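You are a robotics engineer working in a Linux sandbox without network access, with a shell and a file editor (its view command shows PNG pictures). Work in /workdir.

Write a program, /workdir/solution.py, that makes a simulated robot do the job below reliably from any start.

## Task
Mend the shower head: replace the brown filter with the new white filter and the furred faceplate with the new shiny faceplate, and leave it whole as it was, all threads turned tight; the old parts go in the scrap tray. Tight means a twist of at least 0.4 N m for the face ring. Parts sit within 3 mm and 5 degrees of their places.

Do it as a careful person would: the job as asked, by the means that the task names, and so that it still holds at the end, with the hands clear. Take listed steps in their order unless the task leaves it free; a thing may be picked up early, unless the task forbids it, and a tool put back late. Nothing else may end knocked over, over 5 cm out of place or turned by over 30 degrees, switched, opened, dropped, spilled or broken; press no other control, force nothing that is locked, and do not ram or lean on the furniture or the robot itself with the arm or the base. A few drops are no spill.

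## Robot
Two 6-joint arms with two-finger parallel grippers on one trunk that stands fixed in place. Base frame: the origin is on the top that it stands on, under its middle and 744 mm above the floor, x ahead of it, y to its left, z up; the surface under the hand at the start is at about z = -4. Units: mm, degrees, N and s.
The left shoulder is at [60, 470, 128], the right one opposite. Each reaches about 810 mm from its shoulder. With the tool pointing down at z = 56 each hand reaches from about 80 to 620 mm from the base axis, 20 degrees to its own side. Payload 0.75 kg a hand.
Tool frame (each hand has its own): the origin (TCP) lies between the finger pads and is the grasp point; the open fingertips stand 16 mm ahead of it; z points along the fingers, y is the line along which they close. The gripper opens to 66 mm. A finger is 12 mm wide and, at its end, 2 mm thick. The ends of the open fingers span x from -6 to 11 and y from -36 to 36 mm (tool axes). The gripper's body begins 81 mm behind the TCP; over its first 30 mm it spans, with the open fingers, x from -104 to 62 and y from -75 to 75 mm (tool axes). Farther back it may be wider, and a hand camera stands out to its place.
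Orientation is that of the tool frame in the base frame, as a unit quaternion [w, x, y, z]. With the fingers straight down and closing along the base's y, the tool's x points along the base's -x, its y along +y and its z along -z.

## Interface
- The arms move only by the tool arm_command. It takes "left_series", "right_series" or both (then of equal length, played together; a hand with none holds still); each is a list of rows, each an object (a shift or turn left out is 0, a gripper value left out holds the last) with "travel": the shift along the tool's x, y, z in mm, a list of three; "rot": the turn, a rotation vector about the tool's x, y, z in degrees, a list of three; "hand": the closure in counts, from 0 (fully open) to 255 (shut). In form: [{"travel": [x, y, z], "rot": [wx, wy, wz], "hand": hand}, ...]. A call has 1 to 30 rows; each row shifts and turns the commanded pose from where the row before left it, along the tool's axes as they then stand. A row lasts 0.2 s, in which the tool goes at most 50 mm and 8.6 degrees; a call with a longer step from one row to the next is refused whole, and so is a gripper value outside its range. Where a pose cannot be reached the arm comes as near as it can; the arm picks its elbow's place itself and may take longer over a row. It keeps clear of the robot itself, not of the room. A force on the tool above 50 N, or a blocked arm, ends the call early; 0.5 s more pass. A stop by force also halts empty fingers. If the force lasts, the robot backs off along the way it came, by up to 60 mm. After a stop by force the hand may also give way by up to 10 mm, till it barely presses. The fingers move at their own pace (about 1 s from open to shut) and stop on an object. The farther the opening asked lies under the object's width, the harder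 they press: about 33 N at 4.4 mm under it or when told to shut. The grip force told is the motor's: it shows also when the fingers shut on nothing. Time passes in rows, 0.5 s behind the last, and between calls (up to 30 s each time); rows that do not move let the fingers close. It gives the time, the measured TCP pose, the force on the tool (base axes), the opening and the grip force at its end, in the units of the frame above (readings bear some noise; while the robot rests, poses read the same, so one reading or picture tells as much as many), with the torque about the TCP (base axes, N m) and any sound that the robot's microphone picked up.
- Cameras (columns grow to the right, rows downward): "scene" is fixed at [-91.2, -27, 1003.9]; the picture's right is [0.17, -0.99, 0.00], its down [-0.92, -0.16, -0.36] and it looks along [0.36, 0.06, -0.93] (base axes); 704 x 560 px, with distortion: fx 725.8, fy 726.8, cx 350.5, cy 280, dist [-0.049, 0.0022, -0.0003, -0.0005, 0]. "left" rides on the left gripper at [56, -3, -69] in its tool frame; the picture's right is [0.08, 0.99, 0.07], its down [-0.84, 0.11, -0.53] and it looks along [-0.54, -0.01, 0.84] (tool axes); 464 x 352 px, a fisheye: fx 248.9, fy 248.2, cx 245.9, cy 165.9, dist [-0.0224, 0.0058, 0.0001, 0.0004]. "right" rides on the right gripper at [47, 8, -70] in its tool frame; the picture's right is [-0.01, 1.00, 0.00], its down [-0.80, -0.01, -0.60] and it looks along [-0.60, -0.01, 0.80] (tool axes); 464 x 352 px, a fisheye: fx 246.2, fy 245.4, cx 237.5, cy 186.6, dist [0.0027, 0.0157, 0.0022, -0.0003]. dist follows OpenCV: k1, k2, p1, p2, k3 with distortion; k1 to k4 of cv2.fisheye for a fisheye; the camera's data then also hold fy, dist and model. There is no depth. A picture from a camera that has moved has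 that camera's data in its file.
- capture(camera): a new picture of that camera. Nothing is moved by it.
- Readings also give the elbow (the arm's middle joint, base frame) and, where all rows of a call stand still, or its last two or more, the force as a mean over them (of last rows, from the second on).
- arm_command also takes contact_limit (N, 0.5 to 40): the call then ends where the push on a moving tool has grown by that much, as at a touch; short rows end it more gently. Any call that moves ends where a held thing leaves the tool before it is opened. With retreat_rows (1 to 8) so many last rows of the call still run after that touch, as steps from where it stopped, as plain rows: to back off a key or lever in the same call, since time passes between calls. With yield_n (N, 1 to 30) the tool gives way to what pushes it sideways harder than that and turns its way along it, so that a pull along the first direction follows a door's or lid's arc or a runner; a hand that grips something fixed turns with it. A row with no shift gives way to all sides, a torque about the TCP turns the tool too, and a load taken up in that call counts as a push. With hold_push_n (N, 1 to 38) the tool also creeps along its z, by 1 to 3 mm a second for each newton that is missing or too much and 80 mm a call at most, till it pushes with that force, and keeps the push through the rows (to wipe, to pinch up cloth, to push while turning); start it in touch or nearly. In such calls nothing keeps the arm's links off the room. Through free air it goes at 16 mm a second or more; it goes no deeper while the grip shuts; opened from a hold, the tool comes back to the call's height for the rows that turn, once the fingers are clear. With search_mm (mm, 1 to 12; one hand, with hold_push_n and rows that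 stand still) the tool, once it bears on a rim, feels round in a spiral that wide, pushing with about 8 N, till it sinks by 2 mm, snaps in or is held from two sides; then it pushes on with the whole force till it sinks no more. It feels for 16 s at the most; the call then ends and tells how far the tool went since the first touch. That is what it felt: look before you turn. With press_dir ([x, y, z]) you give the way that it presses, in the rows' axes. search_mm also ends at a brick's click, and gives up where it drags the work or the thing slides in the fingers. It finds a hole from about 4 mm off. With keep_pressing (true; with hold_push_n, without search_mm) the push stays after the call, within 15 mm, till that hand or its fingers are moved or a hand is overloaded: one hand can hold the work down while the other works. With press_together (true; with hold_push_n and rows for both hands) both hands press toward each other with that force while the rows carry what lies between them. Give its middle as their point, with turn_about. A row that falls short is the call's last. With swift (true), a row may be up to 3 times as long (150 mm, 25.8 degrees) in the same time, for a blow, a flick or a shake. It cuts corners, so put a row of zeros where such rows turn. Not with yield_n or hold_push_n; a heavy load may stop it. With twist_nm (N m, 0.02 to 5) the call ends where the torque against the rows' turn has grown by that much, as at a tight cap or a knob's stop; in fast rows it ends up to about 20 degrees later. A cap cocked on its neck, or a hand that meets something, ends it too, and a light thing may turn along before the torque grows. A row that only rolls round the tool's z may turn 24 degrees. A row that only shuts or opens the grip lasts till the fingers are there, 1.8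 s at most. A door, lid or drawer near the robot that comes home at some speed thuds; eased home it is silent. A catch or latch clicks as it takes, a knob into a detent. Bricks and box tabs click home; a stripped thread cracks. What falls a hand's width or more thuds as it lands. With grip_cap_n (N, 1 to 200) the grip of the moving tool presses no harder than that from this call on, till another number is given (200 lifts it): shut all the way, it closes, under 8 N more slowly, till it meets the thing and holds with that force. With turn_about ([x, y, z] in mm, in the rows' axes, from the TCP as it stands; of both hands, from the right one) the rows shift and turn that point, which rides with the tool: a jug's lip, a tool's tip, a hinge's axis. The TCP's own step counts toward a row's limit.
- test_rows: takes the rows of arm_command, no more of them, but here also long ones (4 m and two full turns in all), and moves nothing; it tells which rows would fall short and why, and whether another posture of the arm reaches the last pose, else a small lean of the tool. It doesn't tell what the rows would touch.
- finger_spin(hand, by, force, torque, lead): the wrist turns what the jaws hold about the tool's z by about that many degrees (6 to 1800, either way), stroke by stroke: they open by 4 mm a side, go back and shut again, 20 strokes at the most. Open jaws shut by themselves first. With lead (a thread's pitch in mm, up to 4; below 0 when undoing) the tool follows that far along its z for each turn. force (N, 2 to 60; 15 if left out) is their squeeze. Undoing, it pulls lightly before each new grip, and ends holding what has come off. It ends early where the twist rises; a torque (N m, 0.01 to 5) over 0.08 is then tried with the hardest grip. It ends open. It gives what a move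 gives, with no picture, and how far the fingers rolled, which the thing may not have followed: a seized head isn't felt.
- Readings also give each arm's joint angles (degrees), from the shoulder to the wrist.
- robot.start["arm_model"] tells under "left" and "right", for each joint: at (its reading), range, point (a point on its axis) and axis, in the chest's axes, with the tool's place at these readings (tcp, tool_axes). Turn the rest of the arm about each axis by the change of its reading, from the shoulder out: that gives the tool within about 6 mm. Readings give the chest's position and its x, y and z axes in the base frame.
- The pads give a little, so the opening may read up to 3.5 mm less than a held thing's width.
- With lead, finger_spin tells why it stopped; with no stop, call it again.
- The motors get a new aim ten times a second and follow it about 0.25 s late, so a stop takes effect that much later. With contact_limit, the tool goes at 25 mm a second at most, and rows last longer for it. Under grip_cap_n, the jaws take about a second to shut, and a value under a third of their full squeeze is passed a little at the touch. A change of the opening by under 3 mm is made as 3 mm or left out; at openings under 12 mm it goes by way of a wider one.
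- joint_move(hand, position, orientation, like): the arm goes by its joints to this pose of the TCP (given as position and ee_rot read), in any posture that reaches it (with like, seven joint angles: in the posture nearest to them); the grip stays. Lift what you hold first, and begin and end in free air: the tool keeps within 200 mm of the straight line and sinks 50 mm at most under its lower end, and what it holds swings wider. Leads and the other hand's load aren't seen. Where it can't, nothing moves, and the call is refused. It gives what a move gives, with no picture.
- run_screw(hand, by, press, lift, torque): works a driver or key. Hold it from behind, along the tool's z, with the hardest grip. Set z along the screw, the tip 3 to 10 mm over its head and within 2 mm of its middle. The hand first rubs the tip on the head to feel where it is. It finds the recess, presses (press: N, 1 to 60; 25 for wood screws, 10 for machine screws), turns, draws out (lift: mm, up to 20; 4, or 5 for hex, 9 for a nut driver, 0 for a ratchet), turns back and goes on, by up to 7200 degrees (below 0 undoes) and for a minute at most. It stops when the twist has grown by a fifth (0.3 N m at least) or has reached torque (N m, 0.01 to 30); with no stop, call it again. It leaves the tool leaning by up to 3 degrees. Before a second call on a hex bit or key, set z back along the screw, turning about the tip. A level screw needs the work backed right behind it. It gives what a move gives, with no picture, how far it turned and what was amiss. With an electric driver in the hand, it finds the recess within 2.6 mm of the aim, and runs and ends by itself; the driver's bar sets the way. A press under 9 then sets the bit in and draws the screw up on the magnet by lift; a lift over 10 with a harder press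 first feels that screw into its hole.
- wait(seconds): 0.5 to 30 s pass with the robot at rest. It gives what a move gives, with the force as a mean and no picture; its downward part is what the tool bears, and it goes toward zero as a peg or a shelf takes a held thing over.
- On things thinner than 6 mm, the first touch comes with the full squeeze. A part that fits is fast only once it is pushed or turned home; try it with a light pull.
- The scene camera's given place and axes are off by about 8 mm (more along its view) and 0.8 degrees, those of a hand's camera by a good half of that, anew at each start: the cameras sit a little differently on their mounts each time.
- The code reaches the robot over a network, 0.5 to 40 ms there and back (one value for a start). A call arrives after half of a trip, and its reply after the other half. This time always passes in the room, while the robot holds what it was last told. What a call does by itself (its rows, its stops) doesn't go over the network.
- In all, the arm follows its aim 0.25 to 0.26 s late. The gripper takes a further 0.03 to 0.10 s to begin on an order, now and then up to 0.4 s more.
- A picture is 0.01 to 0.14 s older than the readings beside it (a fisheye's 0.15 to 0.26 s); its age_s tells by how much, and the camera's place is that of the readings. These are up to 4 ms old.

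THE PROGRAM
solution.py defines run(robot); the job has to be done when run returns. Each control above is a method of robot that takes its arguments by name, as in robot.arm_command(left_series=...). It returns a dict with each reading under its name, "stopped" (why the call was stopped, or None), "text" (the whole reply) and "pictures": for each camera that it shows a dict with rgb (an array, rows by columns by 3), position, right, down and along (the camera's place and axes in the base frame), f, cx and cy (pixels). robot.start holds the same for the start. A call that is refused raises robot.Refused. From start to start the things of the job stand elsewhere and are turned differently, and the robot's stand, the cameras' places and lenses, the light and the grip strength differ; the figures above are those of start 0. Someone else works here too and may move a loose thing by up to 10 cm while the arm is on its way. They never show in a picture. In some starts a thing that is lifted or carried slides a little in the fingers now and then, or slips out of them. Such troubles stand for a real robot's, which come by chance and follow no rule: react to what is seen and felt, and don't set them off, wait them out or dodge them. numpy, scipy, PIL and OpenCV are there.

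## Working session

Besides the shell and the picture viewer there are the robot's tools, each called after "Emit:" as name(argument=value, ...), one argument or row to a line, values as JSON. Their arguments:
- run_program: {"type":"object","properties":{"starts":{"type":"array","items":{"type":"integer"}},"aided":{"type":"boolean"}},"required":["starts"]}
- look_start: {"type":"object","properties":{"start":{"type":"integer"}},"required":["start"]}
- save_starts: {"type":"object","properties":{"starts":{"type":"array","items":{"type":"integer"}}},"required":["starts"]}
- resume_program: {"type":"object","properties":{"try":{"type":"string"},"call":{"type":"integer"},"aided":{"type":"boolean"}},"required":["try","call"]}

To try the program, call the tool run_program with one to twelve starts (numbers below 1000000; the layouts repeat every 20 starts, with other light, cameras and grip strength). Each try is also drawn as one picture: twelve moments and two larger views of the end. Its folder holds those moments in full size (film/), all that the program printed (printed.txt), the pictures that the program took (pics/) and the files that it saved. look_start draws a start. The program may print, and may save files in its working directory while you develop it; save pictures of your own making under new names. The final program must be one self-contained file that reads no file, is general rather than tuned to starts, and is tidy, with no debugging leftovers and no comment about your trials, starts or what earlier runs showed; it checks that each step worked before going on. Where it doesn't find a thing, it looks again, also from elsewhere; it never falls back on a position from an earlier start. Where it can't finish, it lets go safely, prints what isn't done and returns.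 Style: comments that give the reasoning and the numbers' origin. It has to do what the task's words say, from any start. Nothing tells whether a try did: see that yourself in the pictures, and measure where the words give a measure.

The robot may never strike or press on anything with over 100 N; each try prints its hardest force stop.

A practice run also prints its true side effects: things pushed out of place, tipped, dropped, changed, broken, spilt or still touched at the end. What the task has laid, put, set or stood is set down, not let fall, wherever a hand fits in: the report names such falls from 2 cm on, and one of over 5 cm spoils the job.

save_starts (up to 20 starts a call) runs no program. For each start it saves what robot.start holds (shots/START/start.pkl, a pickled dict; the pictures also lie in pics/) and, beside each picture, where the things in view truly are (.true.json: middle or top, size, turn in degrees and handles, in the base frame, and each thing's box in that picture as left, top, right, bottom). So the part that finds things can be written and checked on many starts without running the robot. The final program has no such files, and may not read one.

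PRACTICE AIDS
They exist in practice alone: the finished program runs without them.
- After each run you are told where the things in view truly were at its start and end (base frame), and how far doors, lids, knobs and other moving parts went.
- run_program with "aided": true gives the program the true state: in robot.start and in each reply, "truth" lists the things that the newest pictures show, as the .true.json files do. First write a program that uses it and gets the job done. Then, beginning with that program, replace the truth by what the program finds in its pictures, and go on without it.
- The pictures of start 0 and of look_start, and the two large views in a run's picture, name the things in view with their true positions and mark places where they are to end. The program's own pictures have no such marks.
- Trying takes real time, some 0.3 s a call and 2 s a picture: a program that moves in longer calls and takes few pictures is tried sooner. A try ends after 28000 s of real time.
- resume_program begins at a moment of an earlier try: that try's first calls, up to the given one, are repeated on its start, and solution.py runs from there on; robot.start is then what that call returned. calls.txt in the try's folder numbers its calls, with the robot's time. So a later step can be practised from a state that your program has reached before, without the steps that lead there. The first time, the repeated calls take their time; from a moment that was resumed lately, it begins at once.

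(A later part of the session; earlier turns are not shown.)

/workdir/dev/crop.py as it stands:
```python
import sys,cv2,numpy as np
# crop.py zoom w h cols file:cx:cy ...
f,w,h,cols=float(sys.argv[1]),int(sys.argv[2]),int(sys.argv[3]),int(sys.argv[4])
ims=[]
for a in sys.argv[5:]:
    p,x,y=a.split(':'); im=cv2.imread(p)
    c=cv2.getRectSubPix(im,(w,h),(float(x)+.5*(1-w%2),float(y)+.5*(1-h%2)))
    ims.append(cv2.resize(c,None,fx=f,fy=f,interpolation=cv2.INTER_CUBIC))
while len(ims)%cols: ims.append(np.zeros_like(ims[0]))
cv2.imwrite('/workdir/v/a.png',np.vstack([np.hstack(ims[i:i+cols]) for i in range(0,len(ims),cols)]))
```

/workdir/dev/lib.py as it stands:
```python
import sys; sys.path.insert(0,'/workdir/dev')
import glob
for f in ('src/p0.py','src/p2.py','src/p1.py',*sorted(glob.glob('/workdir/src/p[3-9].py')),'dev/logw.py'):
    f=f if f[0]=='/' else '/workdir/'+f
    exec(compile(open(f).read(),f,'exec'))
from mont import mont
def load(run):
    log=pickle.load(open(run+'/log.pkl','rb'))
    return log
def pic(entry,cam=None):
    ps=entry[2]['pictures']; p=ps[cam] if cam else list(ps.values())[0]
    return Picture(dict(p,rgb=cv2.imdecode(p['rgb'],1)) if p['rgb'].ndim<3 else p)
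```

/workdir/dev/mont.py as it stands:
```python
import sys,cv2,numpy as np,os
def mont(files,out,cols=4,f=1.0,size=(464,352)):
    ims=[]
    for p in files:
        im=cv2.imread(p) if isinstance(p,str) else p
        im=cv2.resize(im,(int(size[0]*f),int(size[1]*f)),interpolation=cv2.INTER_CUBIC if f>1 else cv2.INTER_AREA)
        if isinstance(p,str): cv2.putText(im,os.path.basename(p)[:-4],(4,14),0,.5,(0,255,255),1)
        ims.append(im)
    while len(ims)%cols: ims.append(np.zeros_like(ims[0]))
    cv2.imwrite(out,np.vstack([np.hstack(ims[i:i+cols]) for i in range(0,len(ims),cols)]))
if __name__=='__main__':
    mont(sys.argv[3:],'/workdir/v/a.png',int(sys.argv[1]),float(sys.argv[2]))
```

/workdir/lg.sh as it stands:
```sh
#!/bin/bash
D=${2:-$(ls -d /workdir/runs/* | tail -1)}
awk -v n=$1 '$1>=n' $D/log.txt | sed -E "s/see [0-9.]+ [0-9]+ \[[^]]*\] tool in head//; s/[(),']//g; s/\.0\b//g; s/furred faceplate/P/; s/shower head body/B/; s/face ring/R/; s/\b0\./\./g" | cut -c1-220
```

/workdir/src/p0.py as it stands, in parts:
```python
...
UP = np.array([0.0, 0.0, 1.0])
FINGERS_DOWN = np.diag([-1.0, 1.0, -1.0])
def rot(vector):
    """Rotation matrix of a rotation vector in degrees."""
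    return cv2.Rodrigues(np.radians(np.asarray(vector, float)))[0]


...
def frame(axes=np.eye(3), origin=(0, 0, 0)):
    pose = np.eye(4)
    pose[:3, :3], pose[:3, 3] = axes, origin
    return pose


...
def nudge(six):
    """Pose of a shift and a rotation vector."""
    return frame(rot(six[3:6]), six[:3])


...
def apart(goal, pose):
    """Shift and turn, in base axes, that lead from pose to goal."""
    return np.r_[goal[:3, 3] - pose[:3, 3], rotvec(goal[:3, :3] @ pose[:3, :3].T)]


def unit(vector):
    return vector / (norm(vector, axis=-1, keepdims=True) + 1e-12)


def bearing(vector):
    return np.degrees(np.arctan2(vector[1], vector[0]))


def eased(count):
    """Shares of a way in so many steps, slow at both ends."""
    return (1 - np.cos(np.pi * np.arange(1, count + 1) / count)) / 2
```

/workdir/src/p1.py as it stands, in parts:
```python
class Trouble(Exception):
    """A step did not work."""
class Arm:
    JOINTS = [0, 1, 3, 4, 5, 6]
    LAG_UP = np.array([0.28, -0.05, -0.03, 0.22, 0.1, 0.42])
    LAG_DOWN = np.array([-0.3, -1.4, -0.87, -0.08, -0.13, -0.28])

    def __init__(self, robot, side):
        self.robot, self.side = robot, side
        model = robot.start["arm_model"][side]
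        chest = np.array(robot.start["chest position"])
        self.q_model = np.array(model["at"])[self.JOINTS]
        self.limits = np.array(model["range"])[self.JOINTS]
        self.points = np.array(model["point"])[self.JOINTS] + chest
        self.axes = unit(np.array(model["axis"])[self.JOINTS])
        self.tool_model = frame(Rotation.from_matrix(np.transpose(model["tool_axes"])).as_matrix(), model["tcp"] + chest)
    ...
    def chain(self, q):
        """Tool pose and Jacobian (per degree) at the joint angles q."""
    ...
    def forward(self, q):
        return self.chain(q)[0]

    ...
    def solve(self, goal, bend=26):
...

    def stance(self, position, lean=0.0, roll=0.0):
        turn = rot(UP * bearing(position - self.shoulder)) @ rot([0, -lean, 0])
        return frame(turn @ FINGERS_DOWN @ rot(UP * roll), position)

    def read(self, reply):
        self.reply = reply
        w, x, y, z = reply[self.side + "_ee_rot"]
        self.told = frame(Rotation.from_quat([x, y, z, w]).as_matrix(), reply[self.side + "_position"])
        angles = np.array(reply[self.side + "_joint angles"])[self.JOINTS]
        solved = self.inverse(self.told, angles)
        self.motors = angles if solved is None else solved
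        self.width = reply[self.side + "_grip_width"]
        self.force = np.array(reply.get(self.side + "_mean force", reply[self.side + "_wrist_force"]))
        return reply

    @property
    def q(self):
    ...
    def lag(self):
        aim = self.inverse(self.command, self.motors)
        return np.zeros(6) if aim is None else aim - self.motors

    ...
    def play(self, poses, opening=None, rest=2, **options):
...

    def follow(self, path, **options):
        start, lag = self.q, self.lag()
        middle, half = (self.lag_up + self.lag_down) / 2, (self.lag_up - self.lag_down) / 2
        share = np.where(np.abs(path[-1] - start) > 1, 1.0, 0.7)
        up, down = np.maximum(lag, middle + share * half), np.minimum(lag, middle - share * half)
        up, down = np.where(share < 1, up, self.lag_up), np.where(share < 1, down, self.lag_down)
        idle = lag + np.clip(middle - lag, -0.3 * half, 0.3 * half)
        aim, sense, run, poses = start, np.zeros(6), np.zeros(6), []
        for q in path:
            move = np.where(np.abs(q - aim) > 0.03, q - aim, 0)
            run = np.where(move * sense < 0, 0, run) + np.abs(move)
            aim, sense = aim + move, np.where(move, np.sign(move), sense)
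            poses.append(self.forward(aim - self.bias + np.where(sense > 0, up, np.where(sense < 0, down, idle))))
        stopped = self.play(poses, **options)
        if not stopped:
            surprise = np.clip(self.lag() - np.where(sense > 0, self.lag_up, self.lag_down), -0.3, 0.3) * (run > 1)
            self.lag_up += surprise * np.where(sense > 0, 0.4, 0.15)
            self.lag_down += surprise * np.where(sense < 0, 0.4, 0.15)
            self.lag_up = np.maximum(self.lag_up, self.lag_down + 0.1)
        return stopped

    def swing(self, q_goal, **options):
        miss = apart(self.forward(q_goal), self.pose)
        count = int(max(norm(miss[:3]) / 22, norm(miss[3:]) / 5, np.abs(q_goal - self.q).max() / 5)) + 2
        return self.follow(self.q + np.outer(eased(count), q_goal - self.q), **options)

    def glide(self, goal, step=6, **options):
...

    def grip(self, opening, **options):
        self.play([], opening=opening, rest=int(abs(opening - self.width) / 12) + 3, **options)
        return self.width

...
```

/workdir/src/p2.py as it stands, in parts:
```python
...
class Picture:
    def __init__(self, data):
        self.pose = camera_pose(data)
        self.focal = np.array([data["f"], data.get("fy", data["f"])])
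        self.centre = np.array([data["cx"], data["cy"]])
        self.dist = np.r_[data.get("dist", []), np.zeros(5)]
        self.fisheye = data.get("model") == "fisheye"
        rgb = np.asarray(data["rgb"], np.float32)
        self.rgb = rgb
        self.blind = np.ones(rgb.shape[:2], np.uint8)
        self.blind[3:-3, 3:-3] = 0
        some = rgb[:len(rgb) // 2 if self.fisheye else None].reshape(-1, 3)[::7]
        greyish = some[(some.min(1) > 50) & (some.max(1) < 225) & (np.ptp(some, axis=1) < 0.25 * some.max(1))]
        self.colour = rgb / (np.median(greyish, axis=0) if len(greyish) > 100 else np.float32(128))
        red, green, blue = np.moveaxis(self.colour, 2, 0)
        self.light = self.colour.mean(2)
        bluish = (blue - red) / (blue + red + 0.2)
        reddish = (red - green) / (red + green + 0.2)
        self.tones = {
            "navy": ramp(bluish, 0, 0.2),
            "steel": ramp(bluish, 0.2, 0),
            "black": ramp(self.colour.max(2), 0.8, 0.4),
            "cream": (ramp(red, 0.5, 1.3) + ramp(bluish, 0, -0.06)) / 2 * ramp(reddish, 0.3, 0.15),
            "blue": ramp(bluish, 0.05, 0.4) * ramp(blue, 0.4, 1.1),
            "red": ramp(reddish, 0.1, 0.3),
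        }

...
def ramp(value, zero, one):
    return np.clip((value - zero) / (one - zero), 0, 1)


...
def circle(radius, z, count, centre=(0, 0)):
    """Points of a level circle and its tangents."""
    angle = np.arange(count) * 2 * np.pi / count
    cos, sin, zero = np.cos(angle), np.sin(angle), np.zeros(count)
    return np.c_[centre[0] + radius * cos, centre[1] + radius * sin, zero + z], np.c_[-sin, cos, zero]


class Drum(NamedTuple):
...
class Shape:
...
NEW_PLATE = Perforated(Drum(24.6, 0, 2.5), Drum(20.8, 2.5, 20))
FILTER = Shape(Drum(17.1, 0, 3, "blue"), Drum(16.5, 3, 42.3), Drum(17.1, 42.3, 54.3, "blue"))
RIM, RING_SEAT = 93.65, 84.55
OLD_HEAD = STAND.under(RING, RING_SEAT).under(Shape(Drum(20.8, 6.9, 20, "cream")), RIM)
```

```bash
cd /workdir && ls runs/006_start0 runs/006_start0/pics | head -150 | tr '\n' ' '; cat shots/0/pics/000_scene.true.json | head -c 2500; nproc; free -g
```

```text
runs/006_start0: calls.txt film film.png fit_0003_fingers.jpg fit_0006_fingers.jpg fit_0008_head.jpg fit_0010_head.jpg fit_0013_head.jpg fit_0015_head.jpg fit_0017_head.jpg fit_0019_head.jpg fit_0021_head.jpg fit_0024_head.jpg fit_0026_head.jpg fit_0029_head.jpg fit_0031_head.jpg fit_0033_head.jpg fit_0035_head.jpg fit_0037_head.jpg fit_0048_head.jpg fit_0053_head.jpg fit_0058_head.jpg fit_0063_head.jpg fit_0065_head.jpg fit_0070_head.jpg fit_0086_head.jpg fit_0104_head.jpg fit_0122_head.jpg fit_0136_head.jpg fit_0139_head.jpg fit_0142_head.jpg fit_0145_head.jpg fit_0148_head.jpg fit_0151_head.jpg fit_0154_head.jpg fit_0157_head.jpg fit_0172_head.jpg fit_0175_head.jpg fit_0178_head.jpg fit_0181_head.jpg fit_0184_head.jpg fit_0187_head.jpg fit_0190_head.jpg fit_0193_head.jpg fit_0197_head.jpg fit_0201_head.jpg fit_0220_head.jpg fit_0234_head.jpg fit_0237_head.jpg fit_0240_head.jpg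 fit_0244_head.jpg fit_0248_head.jpg fit_0269_head.jpg fit_0281_head.jpg fit_0284_head.jpg fit_0287_head.jpg fit_0291_head.jpg fit_0295_head.jpg log.pkl log.txt pics printed.txt solution.py  runs/006_start0/pics: 000_left.json 000_left.png 000_right.json 000_right.png 000_scene.json 000_scene.png 003_left.json 003_left.png 007_right.json 007_right.png 010_right.json 010_right.png 012_right.json 012_right.png 016_right.json 016_right.png 019_right.json 019_right.png 021_right.json 021_right.png 023_right.json 023_right.png 026_right.json 026_right.png 030_left.json 030_left.png 033_left.json 033_left.png 037_left.json 037_left.png 040_left.json 040_left.png 042_left.json 042_left.png 044_left.json 044_left.png 047_left.json 047_left.png 061_left.json 061_left.png 067_left.json 067_left.png 073_left.json 073_left.png 077_right.json 077_right.png 079_left.json 079_left.png 081_left.json 081_left.png 087_scene.json 087_scene.png 088_left.json 088_left.png 089_right.json 089_right.png 091_scene.json 091_scene.png 106_scene.json 106_scene.png 107_left.json 107_left.png 108_right.json 108_right.png 110_scene.json 110_scene.png 127_scene.json 127_scene.png 128_left.json 128_left.png 129_right.json 129_right.png 131_scene.json 131_scene.png 147_scene.json 147_scene.png 148_left.json 148_left.png 149_right.json 149_right.png 151_scene.json 151_scene.png 162_scene.json 162_scene.png {"time_s": 0.0, "things": [{"name": "white filter", "centre": [301.0, -115.0, 22.0], "size": [33.0, 33.0, 52.0], "yaw": -47.0, "tilt": 0, "foot_top_z": [-4.0, 48.0], "box": [451, 278, 478, 311]}, {"name": "shiny faceplate", "centre": [103.0, -8.0, 6.0], "size": [48.0, 48.0, 19.0], "yaw": 15.0, "tilt": 0, "foot_top_z": [-4.0, 15.0], "box": [354, 404, 388, 437]}, {"name": "face ring", "centre": [278.0, 55.0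, 85.0], "size": [56.0, 55.0, 16.0], "yaw": -96.0, "tilt": 0, "foot_top_z": [77.0, 93.0], "box": [325, 255, 366, 297]}, {"name": "furred faceplate", "centre": [278.0, 55.0, 96.0], "size": [48.0, 48.0, 19.0], "yaw": -96.0, "tilt": 0, "foot_top_z": [86.0, 106.0], "box": [331, 256, 361, 287]}, {"name": "scrap", "top": [134.0, 196.0, 0.0], "size": [166.0, 120.0], "yaw": -113.0}, {"name": "leaflet", "centre": [515.0, -61.0, 124.0], "size": [406.0, 186.0, 257.0], "yaw": -92.0, "tilt": 0, "foot_top_z": [-4.0, 253.0], "box": [306, 15, 626, 244]}, {"name": "shower head body", "centre": [278.0, 55.0, 45.0], "size": [48.0, 48.0, 82.0], "yaw": -96.0, "tilt": 0, "foot_top_z": [4.0, 86.0], "box": [330, 288, 363, 301]}, {"name": "scrap tray", "centre": [134.0, 196.0, 10.0], "size": [172.0, 126.0, 28.0], "yaw": -113.0, "tilt": 0, "foot_top_z": [-4.0, 24.0], "box": [158, 309, 304, 442]}]}2
               total        used        free      shared  buff/cache   available
Mem:               3           0           3           0           0           3
Swap:              0           0           0
```

View /workdir/start0/pics/000_scene.png

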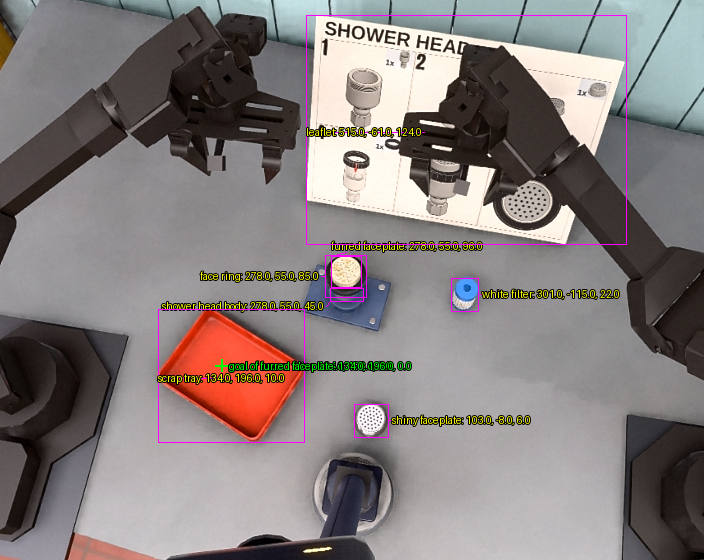

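```bash
cd /workdir && ls runs/006_start0/pics/*.png | awk -F/ '{print $4}' | tail -42 | tr '\n' ' '; ./lg.sh 255 runs/006_start0
```

```text
249_left.png 264_left.png 265_right.png 267_left.png 269_scene.png 270_left.png 271_right.png 273_scene.png 274_left.png 275_right.png 277_scene.png 278_left.png 279_right.png 282_left.png 284_left.png 287_left.png 288_scene.png 290_left.png 292_left.png 293_right.png 299_left.png 312_left.png 313_right.png 315_left.png 317_scene.png 318_left.png 319_right.png 321_scene.png 322_left.png 323_right.png 325_scene.png 326_left.png 327_right.png 330_left.png 332_left.png 335_left.png 336_scene.png 338_left.png 340_left.png 342_left.png 344_left.png 345_right.png 258 truth [R [331 199 4] -123 0 P [149 218 10] -107 0 B [278 55 45] -96 0 brown filter [278 55 74] -96 0]
268 settle 4 [ .13 -. .67 .11 -.12 -.43]
269  [ -.68 .46 135.69] [-.17 -.34] 65.80 [ 2.2 -2.9 -2.4] [-.07 .01 0]
280 settle 10 [ .02 -.43 .15 .02 .22 -.11]
281  [ -.45 1.11 111.34] [ .09 -.12] 65.80 [-.4 3.3 -.5] [.04 .05 -.09]
284  [ -.52 .17 111.35] [ .17 -.38] 31.60 [-.06 .68 -.03] [.06 .13 -.05]
286 truth [P [149 218 10] -107 0 B [278 55 50] -96 0 brown filter [278 55 79] -96 1]
287  [ -.61 .5 116.64] [-.18 .05] 31.60 [-1.81 2.69 -4.81] [-.04 -.11 .06]
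290 truth [P [149 218 10] -107 0 B [278 56 68] -96 0 brown filter [277 56 97] -96 1]
291  [ -.53 .68 134.33] [-.55 .4 ] 31.60 [ .13 .23 -5.68] [-.01 -.09 .09]
294 truth [P [149 218 10] -107 0 B [278 55 93] -96 0 brown filter [278 55 121] -96 1]
295  [ -.37 .03 158.78] [-.51 .66] 31.60 [-.26 .05 -5.59] [-.08 .01 -.01]
300 ! arm_command 455.50 {stopped: stopped in row 9 left hand: the force on the tool passed its limit at 64 N the readings are from after the stop; the commanded pose is now the measured one stops so far: 1 the hardest a
302 ! arm_command 457.60 {stops so far: 1 the hardest at 64 N}
303 ! arm_command 460.10 {stops so far: 1 the hardest at 64 N}
305 truth [R [331 199 4] -123 0 P [149 218 10] -107 0 B [119 167 41] -112 0 brown filter [119 167 70] -112 1]
306 ! arm_command 461.90 {stops so far: 1 the hardest at 64 N}
308 ! arm_command 464.80 {stops so far: 1 the hardest at 64 N}
310 ! arm_command 466.40 {stops so far: 1 the hardest at 64 N}
312 ! arm_command 468.90 {stops so far: 1 the hardest at 64 N}
```

```bash
cd /workdir && P=runs/006_start0/pics; python3 dev/mont.py 3 1.2 $P/292_left.png $P/293_right.png $P/315_left.png $P/323_right.png $P/327_right.png $P/342_left.png
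```

```text
(no output)
```

View /workdir/v/a.png

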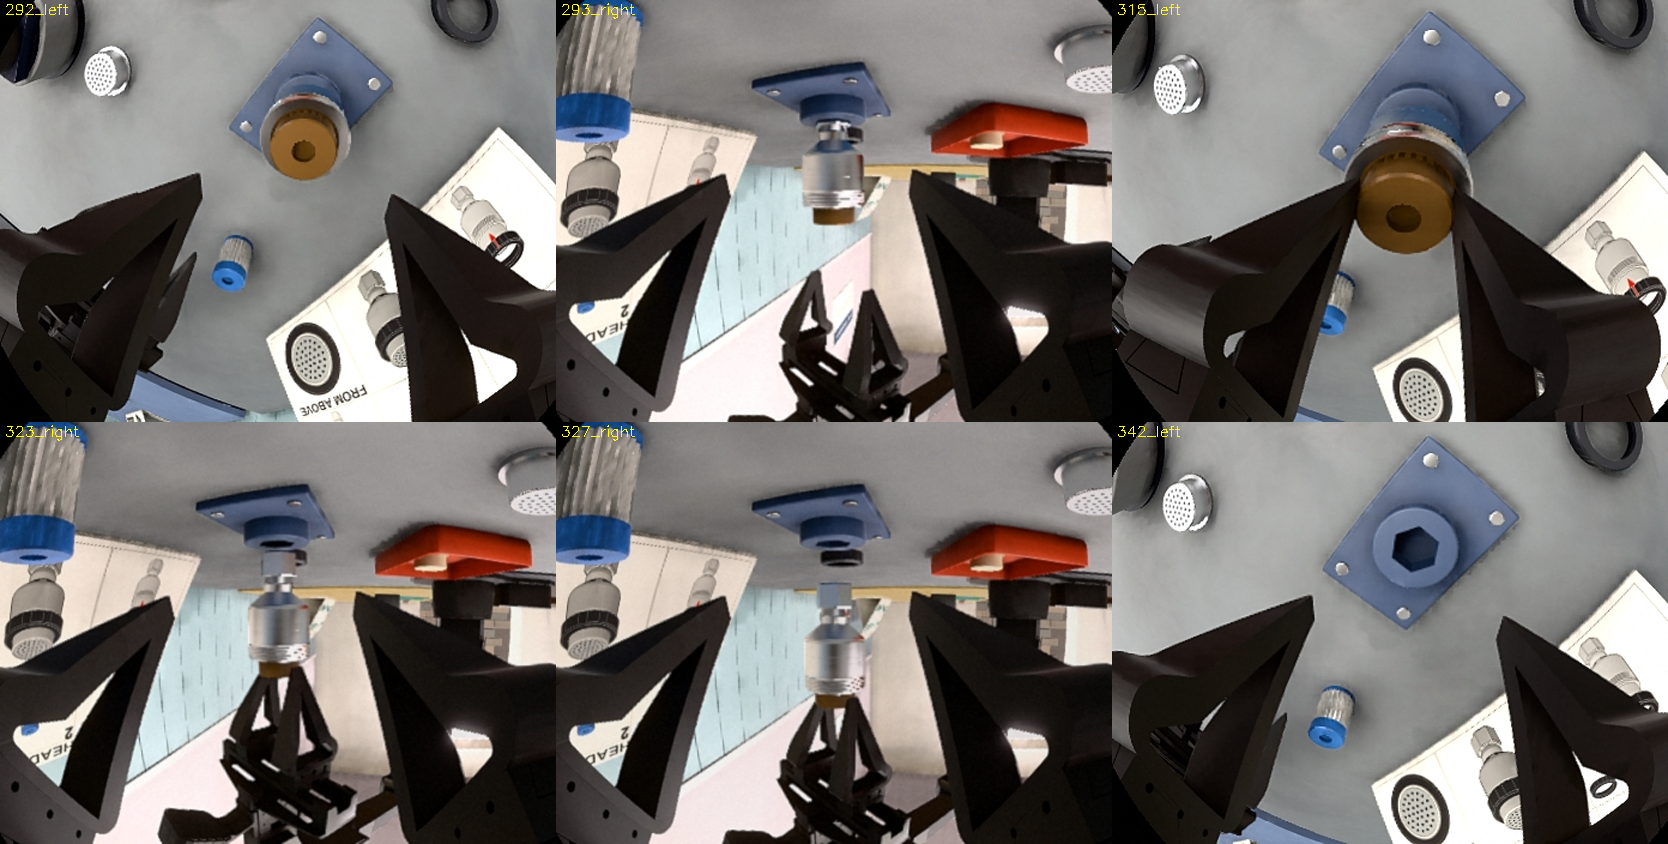

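```bash
cd /workdir && cat > dev/stiff.py <<'E'
exec(open('/workdir/dev/lib.py').read())
import types
for run in sys.argv[1:]:
  log=load(run)
  rb=types.SimpleNamespace(start=log[0][2])
  for side in ('left','right'):
    a=Arm(rb,side); X=[];Y=[]
    for name,kw,r in log[1:]:
        if name=='arm_command' and side+'_series' in kw:
            if r['stopped']: break
            for row in kw[side+'_series']: a.command=a.command@nudge([*row.get('travel',[0,0,0]),*row.get('rot',[0,0,0])])
            a.read(r); J=a.chain(a.motors)[1]
            tau=np.degrees(J[:3]).T@a.force/1000+J[3:].T@np.array(r[side+'_torque'])
            X.append(a.lag());Y.append(-tau)
    X=np.array(X);Y=np.array(Y)
    print(run,side,len(X))
    for j in range(6):
        p=np.polyfit(X[:,j],Y[:,j],1); print('  j',j,'K Nm/deg %.3f  Nm/rad %.1f off %.2f res %.3f'%(p[0],np.degrees(p[0]),p[1],np.std(Y[:,j]-np.polyval(p,X[:,j]))), np.percentile(X[:,j],[2,98]))
print(a.limits, a.points, a.axes)
E
python3 dev/stiff.py runs/006_start0
```

```text
runs/006_start0 left 165
  j 0 K Nm/deg 0.428  Nm/rad 24.5 off 0.01 res 0.215 [-0.21  0.28]
  j 1 K Nm/deg 1.174  Nm/rad 67.2 off 1.20 res 0.797 [-2.05 -0.28]
  j 2 K Nm/deg 2.716  Nm/rad 155.6 off 1.48 res 1.041 [-1.32  0.27]
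  j 3 K Nm/deg 0.161  Nm/rad 9.2 off -0.01 res 0.107 [-0.18  0.45]
  j 4 K Nm/deg 0.478  Nm/rad 27.4 off 0.25 res 0.834 [-0.39  0.39]
  j 5 K Nm/deg 0.192  Nm/rad 11.0 off -0.02 res 0.053 [-0.54  0.77]
runs/006_start0 right 12
  j 0 K Nm/deg 0.748  Nm/rad 42.8 off -0.00 res 0.186 [-0.42  0.39]
  j 1 K Nm/deg 0.112  Nm/rad 6.4 off -0.00 res 1.271 [-2.33 -0.33]
  j 2 K Nm/deg 2.730  Nm/rad 156.4 off 1.37 res 2.049 [-1.19  0.34]
  j 3 K Nm/deg 0.021  Nm/rad 1.2 off -0.01 res 0.135 [-0.17  0.72]
  j 4 K Nm/deg 1.548  Nm/rad 88.7 off 1.00 res 1.940 [-0.72  0.27]
  j 5 K Nm/deg 0.133  Nm/rad 7.6 off 0.00 res 0.058 [-1.    0.35]
[[-175.  175.]
 [-104.   70.]
 [   2.  178.]
 [-175.  175.]
 [-105.  126.]
 [-175.  175.]] [[  60.  -469.9   80.1]
 [  60.  -469.9  128.1]
 [ 182.8 -298.   349.3]
 [ 292.3 -144.5  416.1]
 [ 347.1  -67.8  449.5]
 [ 345.4  -70.   344.7]] [[ 0.    0.    1.  ]
 [-0.81  0.58  0.  ]
 [-0.81  0.58  0.  ]
 [ 0.55  0.77  0.33]
 [-0.81  0.58  0.  ]
 [-0.02 -0.02 -1.  ]]
```

```bash
cd /workdir && python3 - <<'E'
import re
s=open('src/p1.py').read()
s=s.replace('''    LAG_DOWN = np.array([-0.3, -1.4, -0.87, -0.08, -0.13, -0.28])
''','''    LAG_DOWN = np.array([-0.3, -1.4, -0.87, -0.08, -0.13, -0.28])
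    STIFFNESS = np.array([0.75, 4.6, 4.0, 0.175, 0.65, 0.18])
''')
s=s.replace('''    def stance(self, position, lean=0.0, roll=0.0):
        turn = rot(UP * bearing(position - self.shoulder)) @ rot([0, -lean, 0])
        return frame(turn @ FINGERS_DOWN @ rot(UP * roll), position)
''','''    def stance(self, position, lean=0.0, turn=0.0):
        heading = bearing(position - self.shoulder) + turn
        return frame(rot(UP * heading) @ rot([0, -lean, 0]) @ FINGERS_DOWN, position)

    def within_reach(self, pose):
        across = unit(np.cross(pose[:3, 3] - self.shoulder, UP))
        for lean in sorted(range(-45, 61, 3), key=abs):
            q = self.solve(frame(rot(across * lean) @ pose[:3, :3], pose[:3, 3]))
            if q is not None:
                return q
        raise Trouble(f"the {self.side} arm cannot reach {pose[:3, 3].round()}")
''')
s=s.replace("def follow(self, path, **options):","def follow(self, path, free=True, **options):").replace("        if not stopped:\n            surprise","        if free and not stopped:\n            surprise")
s=s.replace('''        return self.follow(self.q + np.outer(eased(count), q_goal - self.q), **options)
''','''        path = self.q + np.outer(eased(count), q_goal - self.q)
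        for q, share in zip(path, eased(count)):
            pose, jacobian = self.chain(q)
            sag = max(self.pose[2, 3] + share * miss[2] - pose[2, 3], 0)
            q[1] += sag / jacobian[2, 1]
        return self.follow(path, **options)
''')
s=s.replace('''    def grip(self''','''    def press(self, newtons):
        torque = -newtons * np.degrees(self.chain(self.q)[1][2]) / 1000
        middle, half = (self.lag_up + self.lag_down) / 2, (self.lag_up - self.lag_down) / 2
        before, after = self.lag(), middle + half * np.clip(torque / 0.5, -1, 1) + torque / self.STIFFNESS
        count = int(2 * np.abs(after - before).max()) + 2
        return self.play([self.forward(self.motors + before + share * (after - before)) for share in eased(count)])

    def roll(self, degrees, pace, lead=0.0, **options):
        count = int(abs(degrees) / pace) + 1
        step = np.array([0, 0, lead * degrees / 360, 0, 0, degrees]) / count
        return self.play([self.command @ nudge(step * (i + 1)) for i in range(count)], **options)

    def grip(self''')
s=s.replace('''        return reply

    @property''','''        self.twist = -np.dot(reply[self.side + "_torque"], self.told[:3, 2])
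        return reply

    @property''')
open('src/p1.py','w').write(s)
s=open('src/p2.py').read()
s=s.replace('''            "red": ramp(reddish, 0.1, 0.3),
''','''            "red": ramp(reddish, 0.2, 0.35),
            "brown": ramp((green - blue) / (green + blue + 0.2), 0.05, 0.25) * ramp(reddish, 0.35, 0.25),
''')
s=s.replace('''RIM, RING_SEAT = 93.65, 84.55''','''OLD_FILTER = Shape(Drum(17.1, 0, 42.3), Drum(17.1, 42.3, 54.3, "brown"))
RIM, RING_SEAT, FILTER_SEAT = 93.65, 84.55, 53.5''').replace("\nFILTER = ","\nNEW_FILTER = ")
open('src/p2.py','w').write(s)
E
cat > src/p3.py <<'E'


def box_cloud(low, high):
    """Points on the faces of a box, at most 12 mm apart."""
    grid = np.stack(np.meshgrid(*(np.linspace(a, b, int((b - a) / 12) + 2) for a, b in zip(low, high))), -1).reshape(-1, 3)
    return grid[((grid == low) | (grid == high)).any(1)]


def drum_cloud(radius, low, high):
    heights = np.linspace(low, high, int((high - low) / 10) + 2)
    return np.vstack([circle(radius, z, int(radius * 0.7))[0] for z in heights] + [circle(radius / 2, high, 6)[0]])


HAND_BODY = np.vstack([box_cloud((-35, -77, -98), (30, 77, -70)),  # rail
                       box_cloud((35, -20, -92), (62, 20, -68)),  # camera
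                       box_cloud((-113, -26, -135), (0, 26, -95)),  # bracket
                       drum_cloud(35, -230, -98)])  # wrist


def hand_cloud(opening):
    tip, root = np.array([[-2.5, 0, 16], [7.3, 2, 16]]), np.array([[-27, 4, -50], [27, 29, -50]])
    finger = np.vstack([box_cloud(*(tip + share * (root - tip))) for share in np.linspace(0, 1.15, 9)])
    finger = np.unique(finger, axis=0) + [0, opening / 2, 0]
    return np.vstack([HAND_BODY, finger, finger * [1, -1, 1]])


MAST = np.vstack([drum_cloud(57, -10, 30), drum_cloud(28, 30, 520)])
ARM_FEET = np.vstack([drum_cloud(95, -10, 70) + [60, side * 470, 0] for side in (-1, 1)])
E
python3 dev/crop.py 2 352 280 2 shots/0/pics/000_scene.png:528:420 shots/3/pics/000_scene.png:528:420 shots/9/pics/000_scene.png:400:400 shots/14/pics/000_scene.png:400:400
```

```text
(no output)
```

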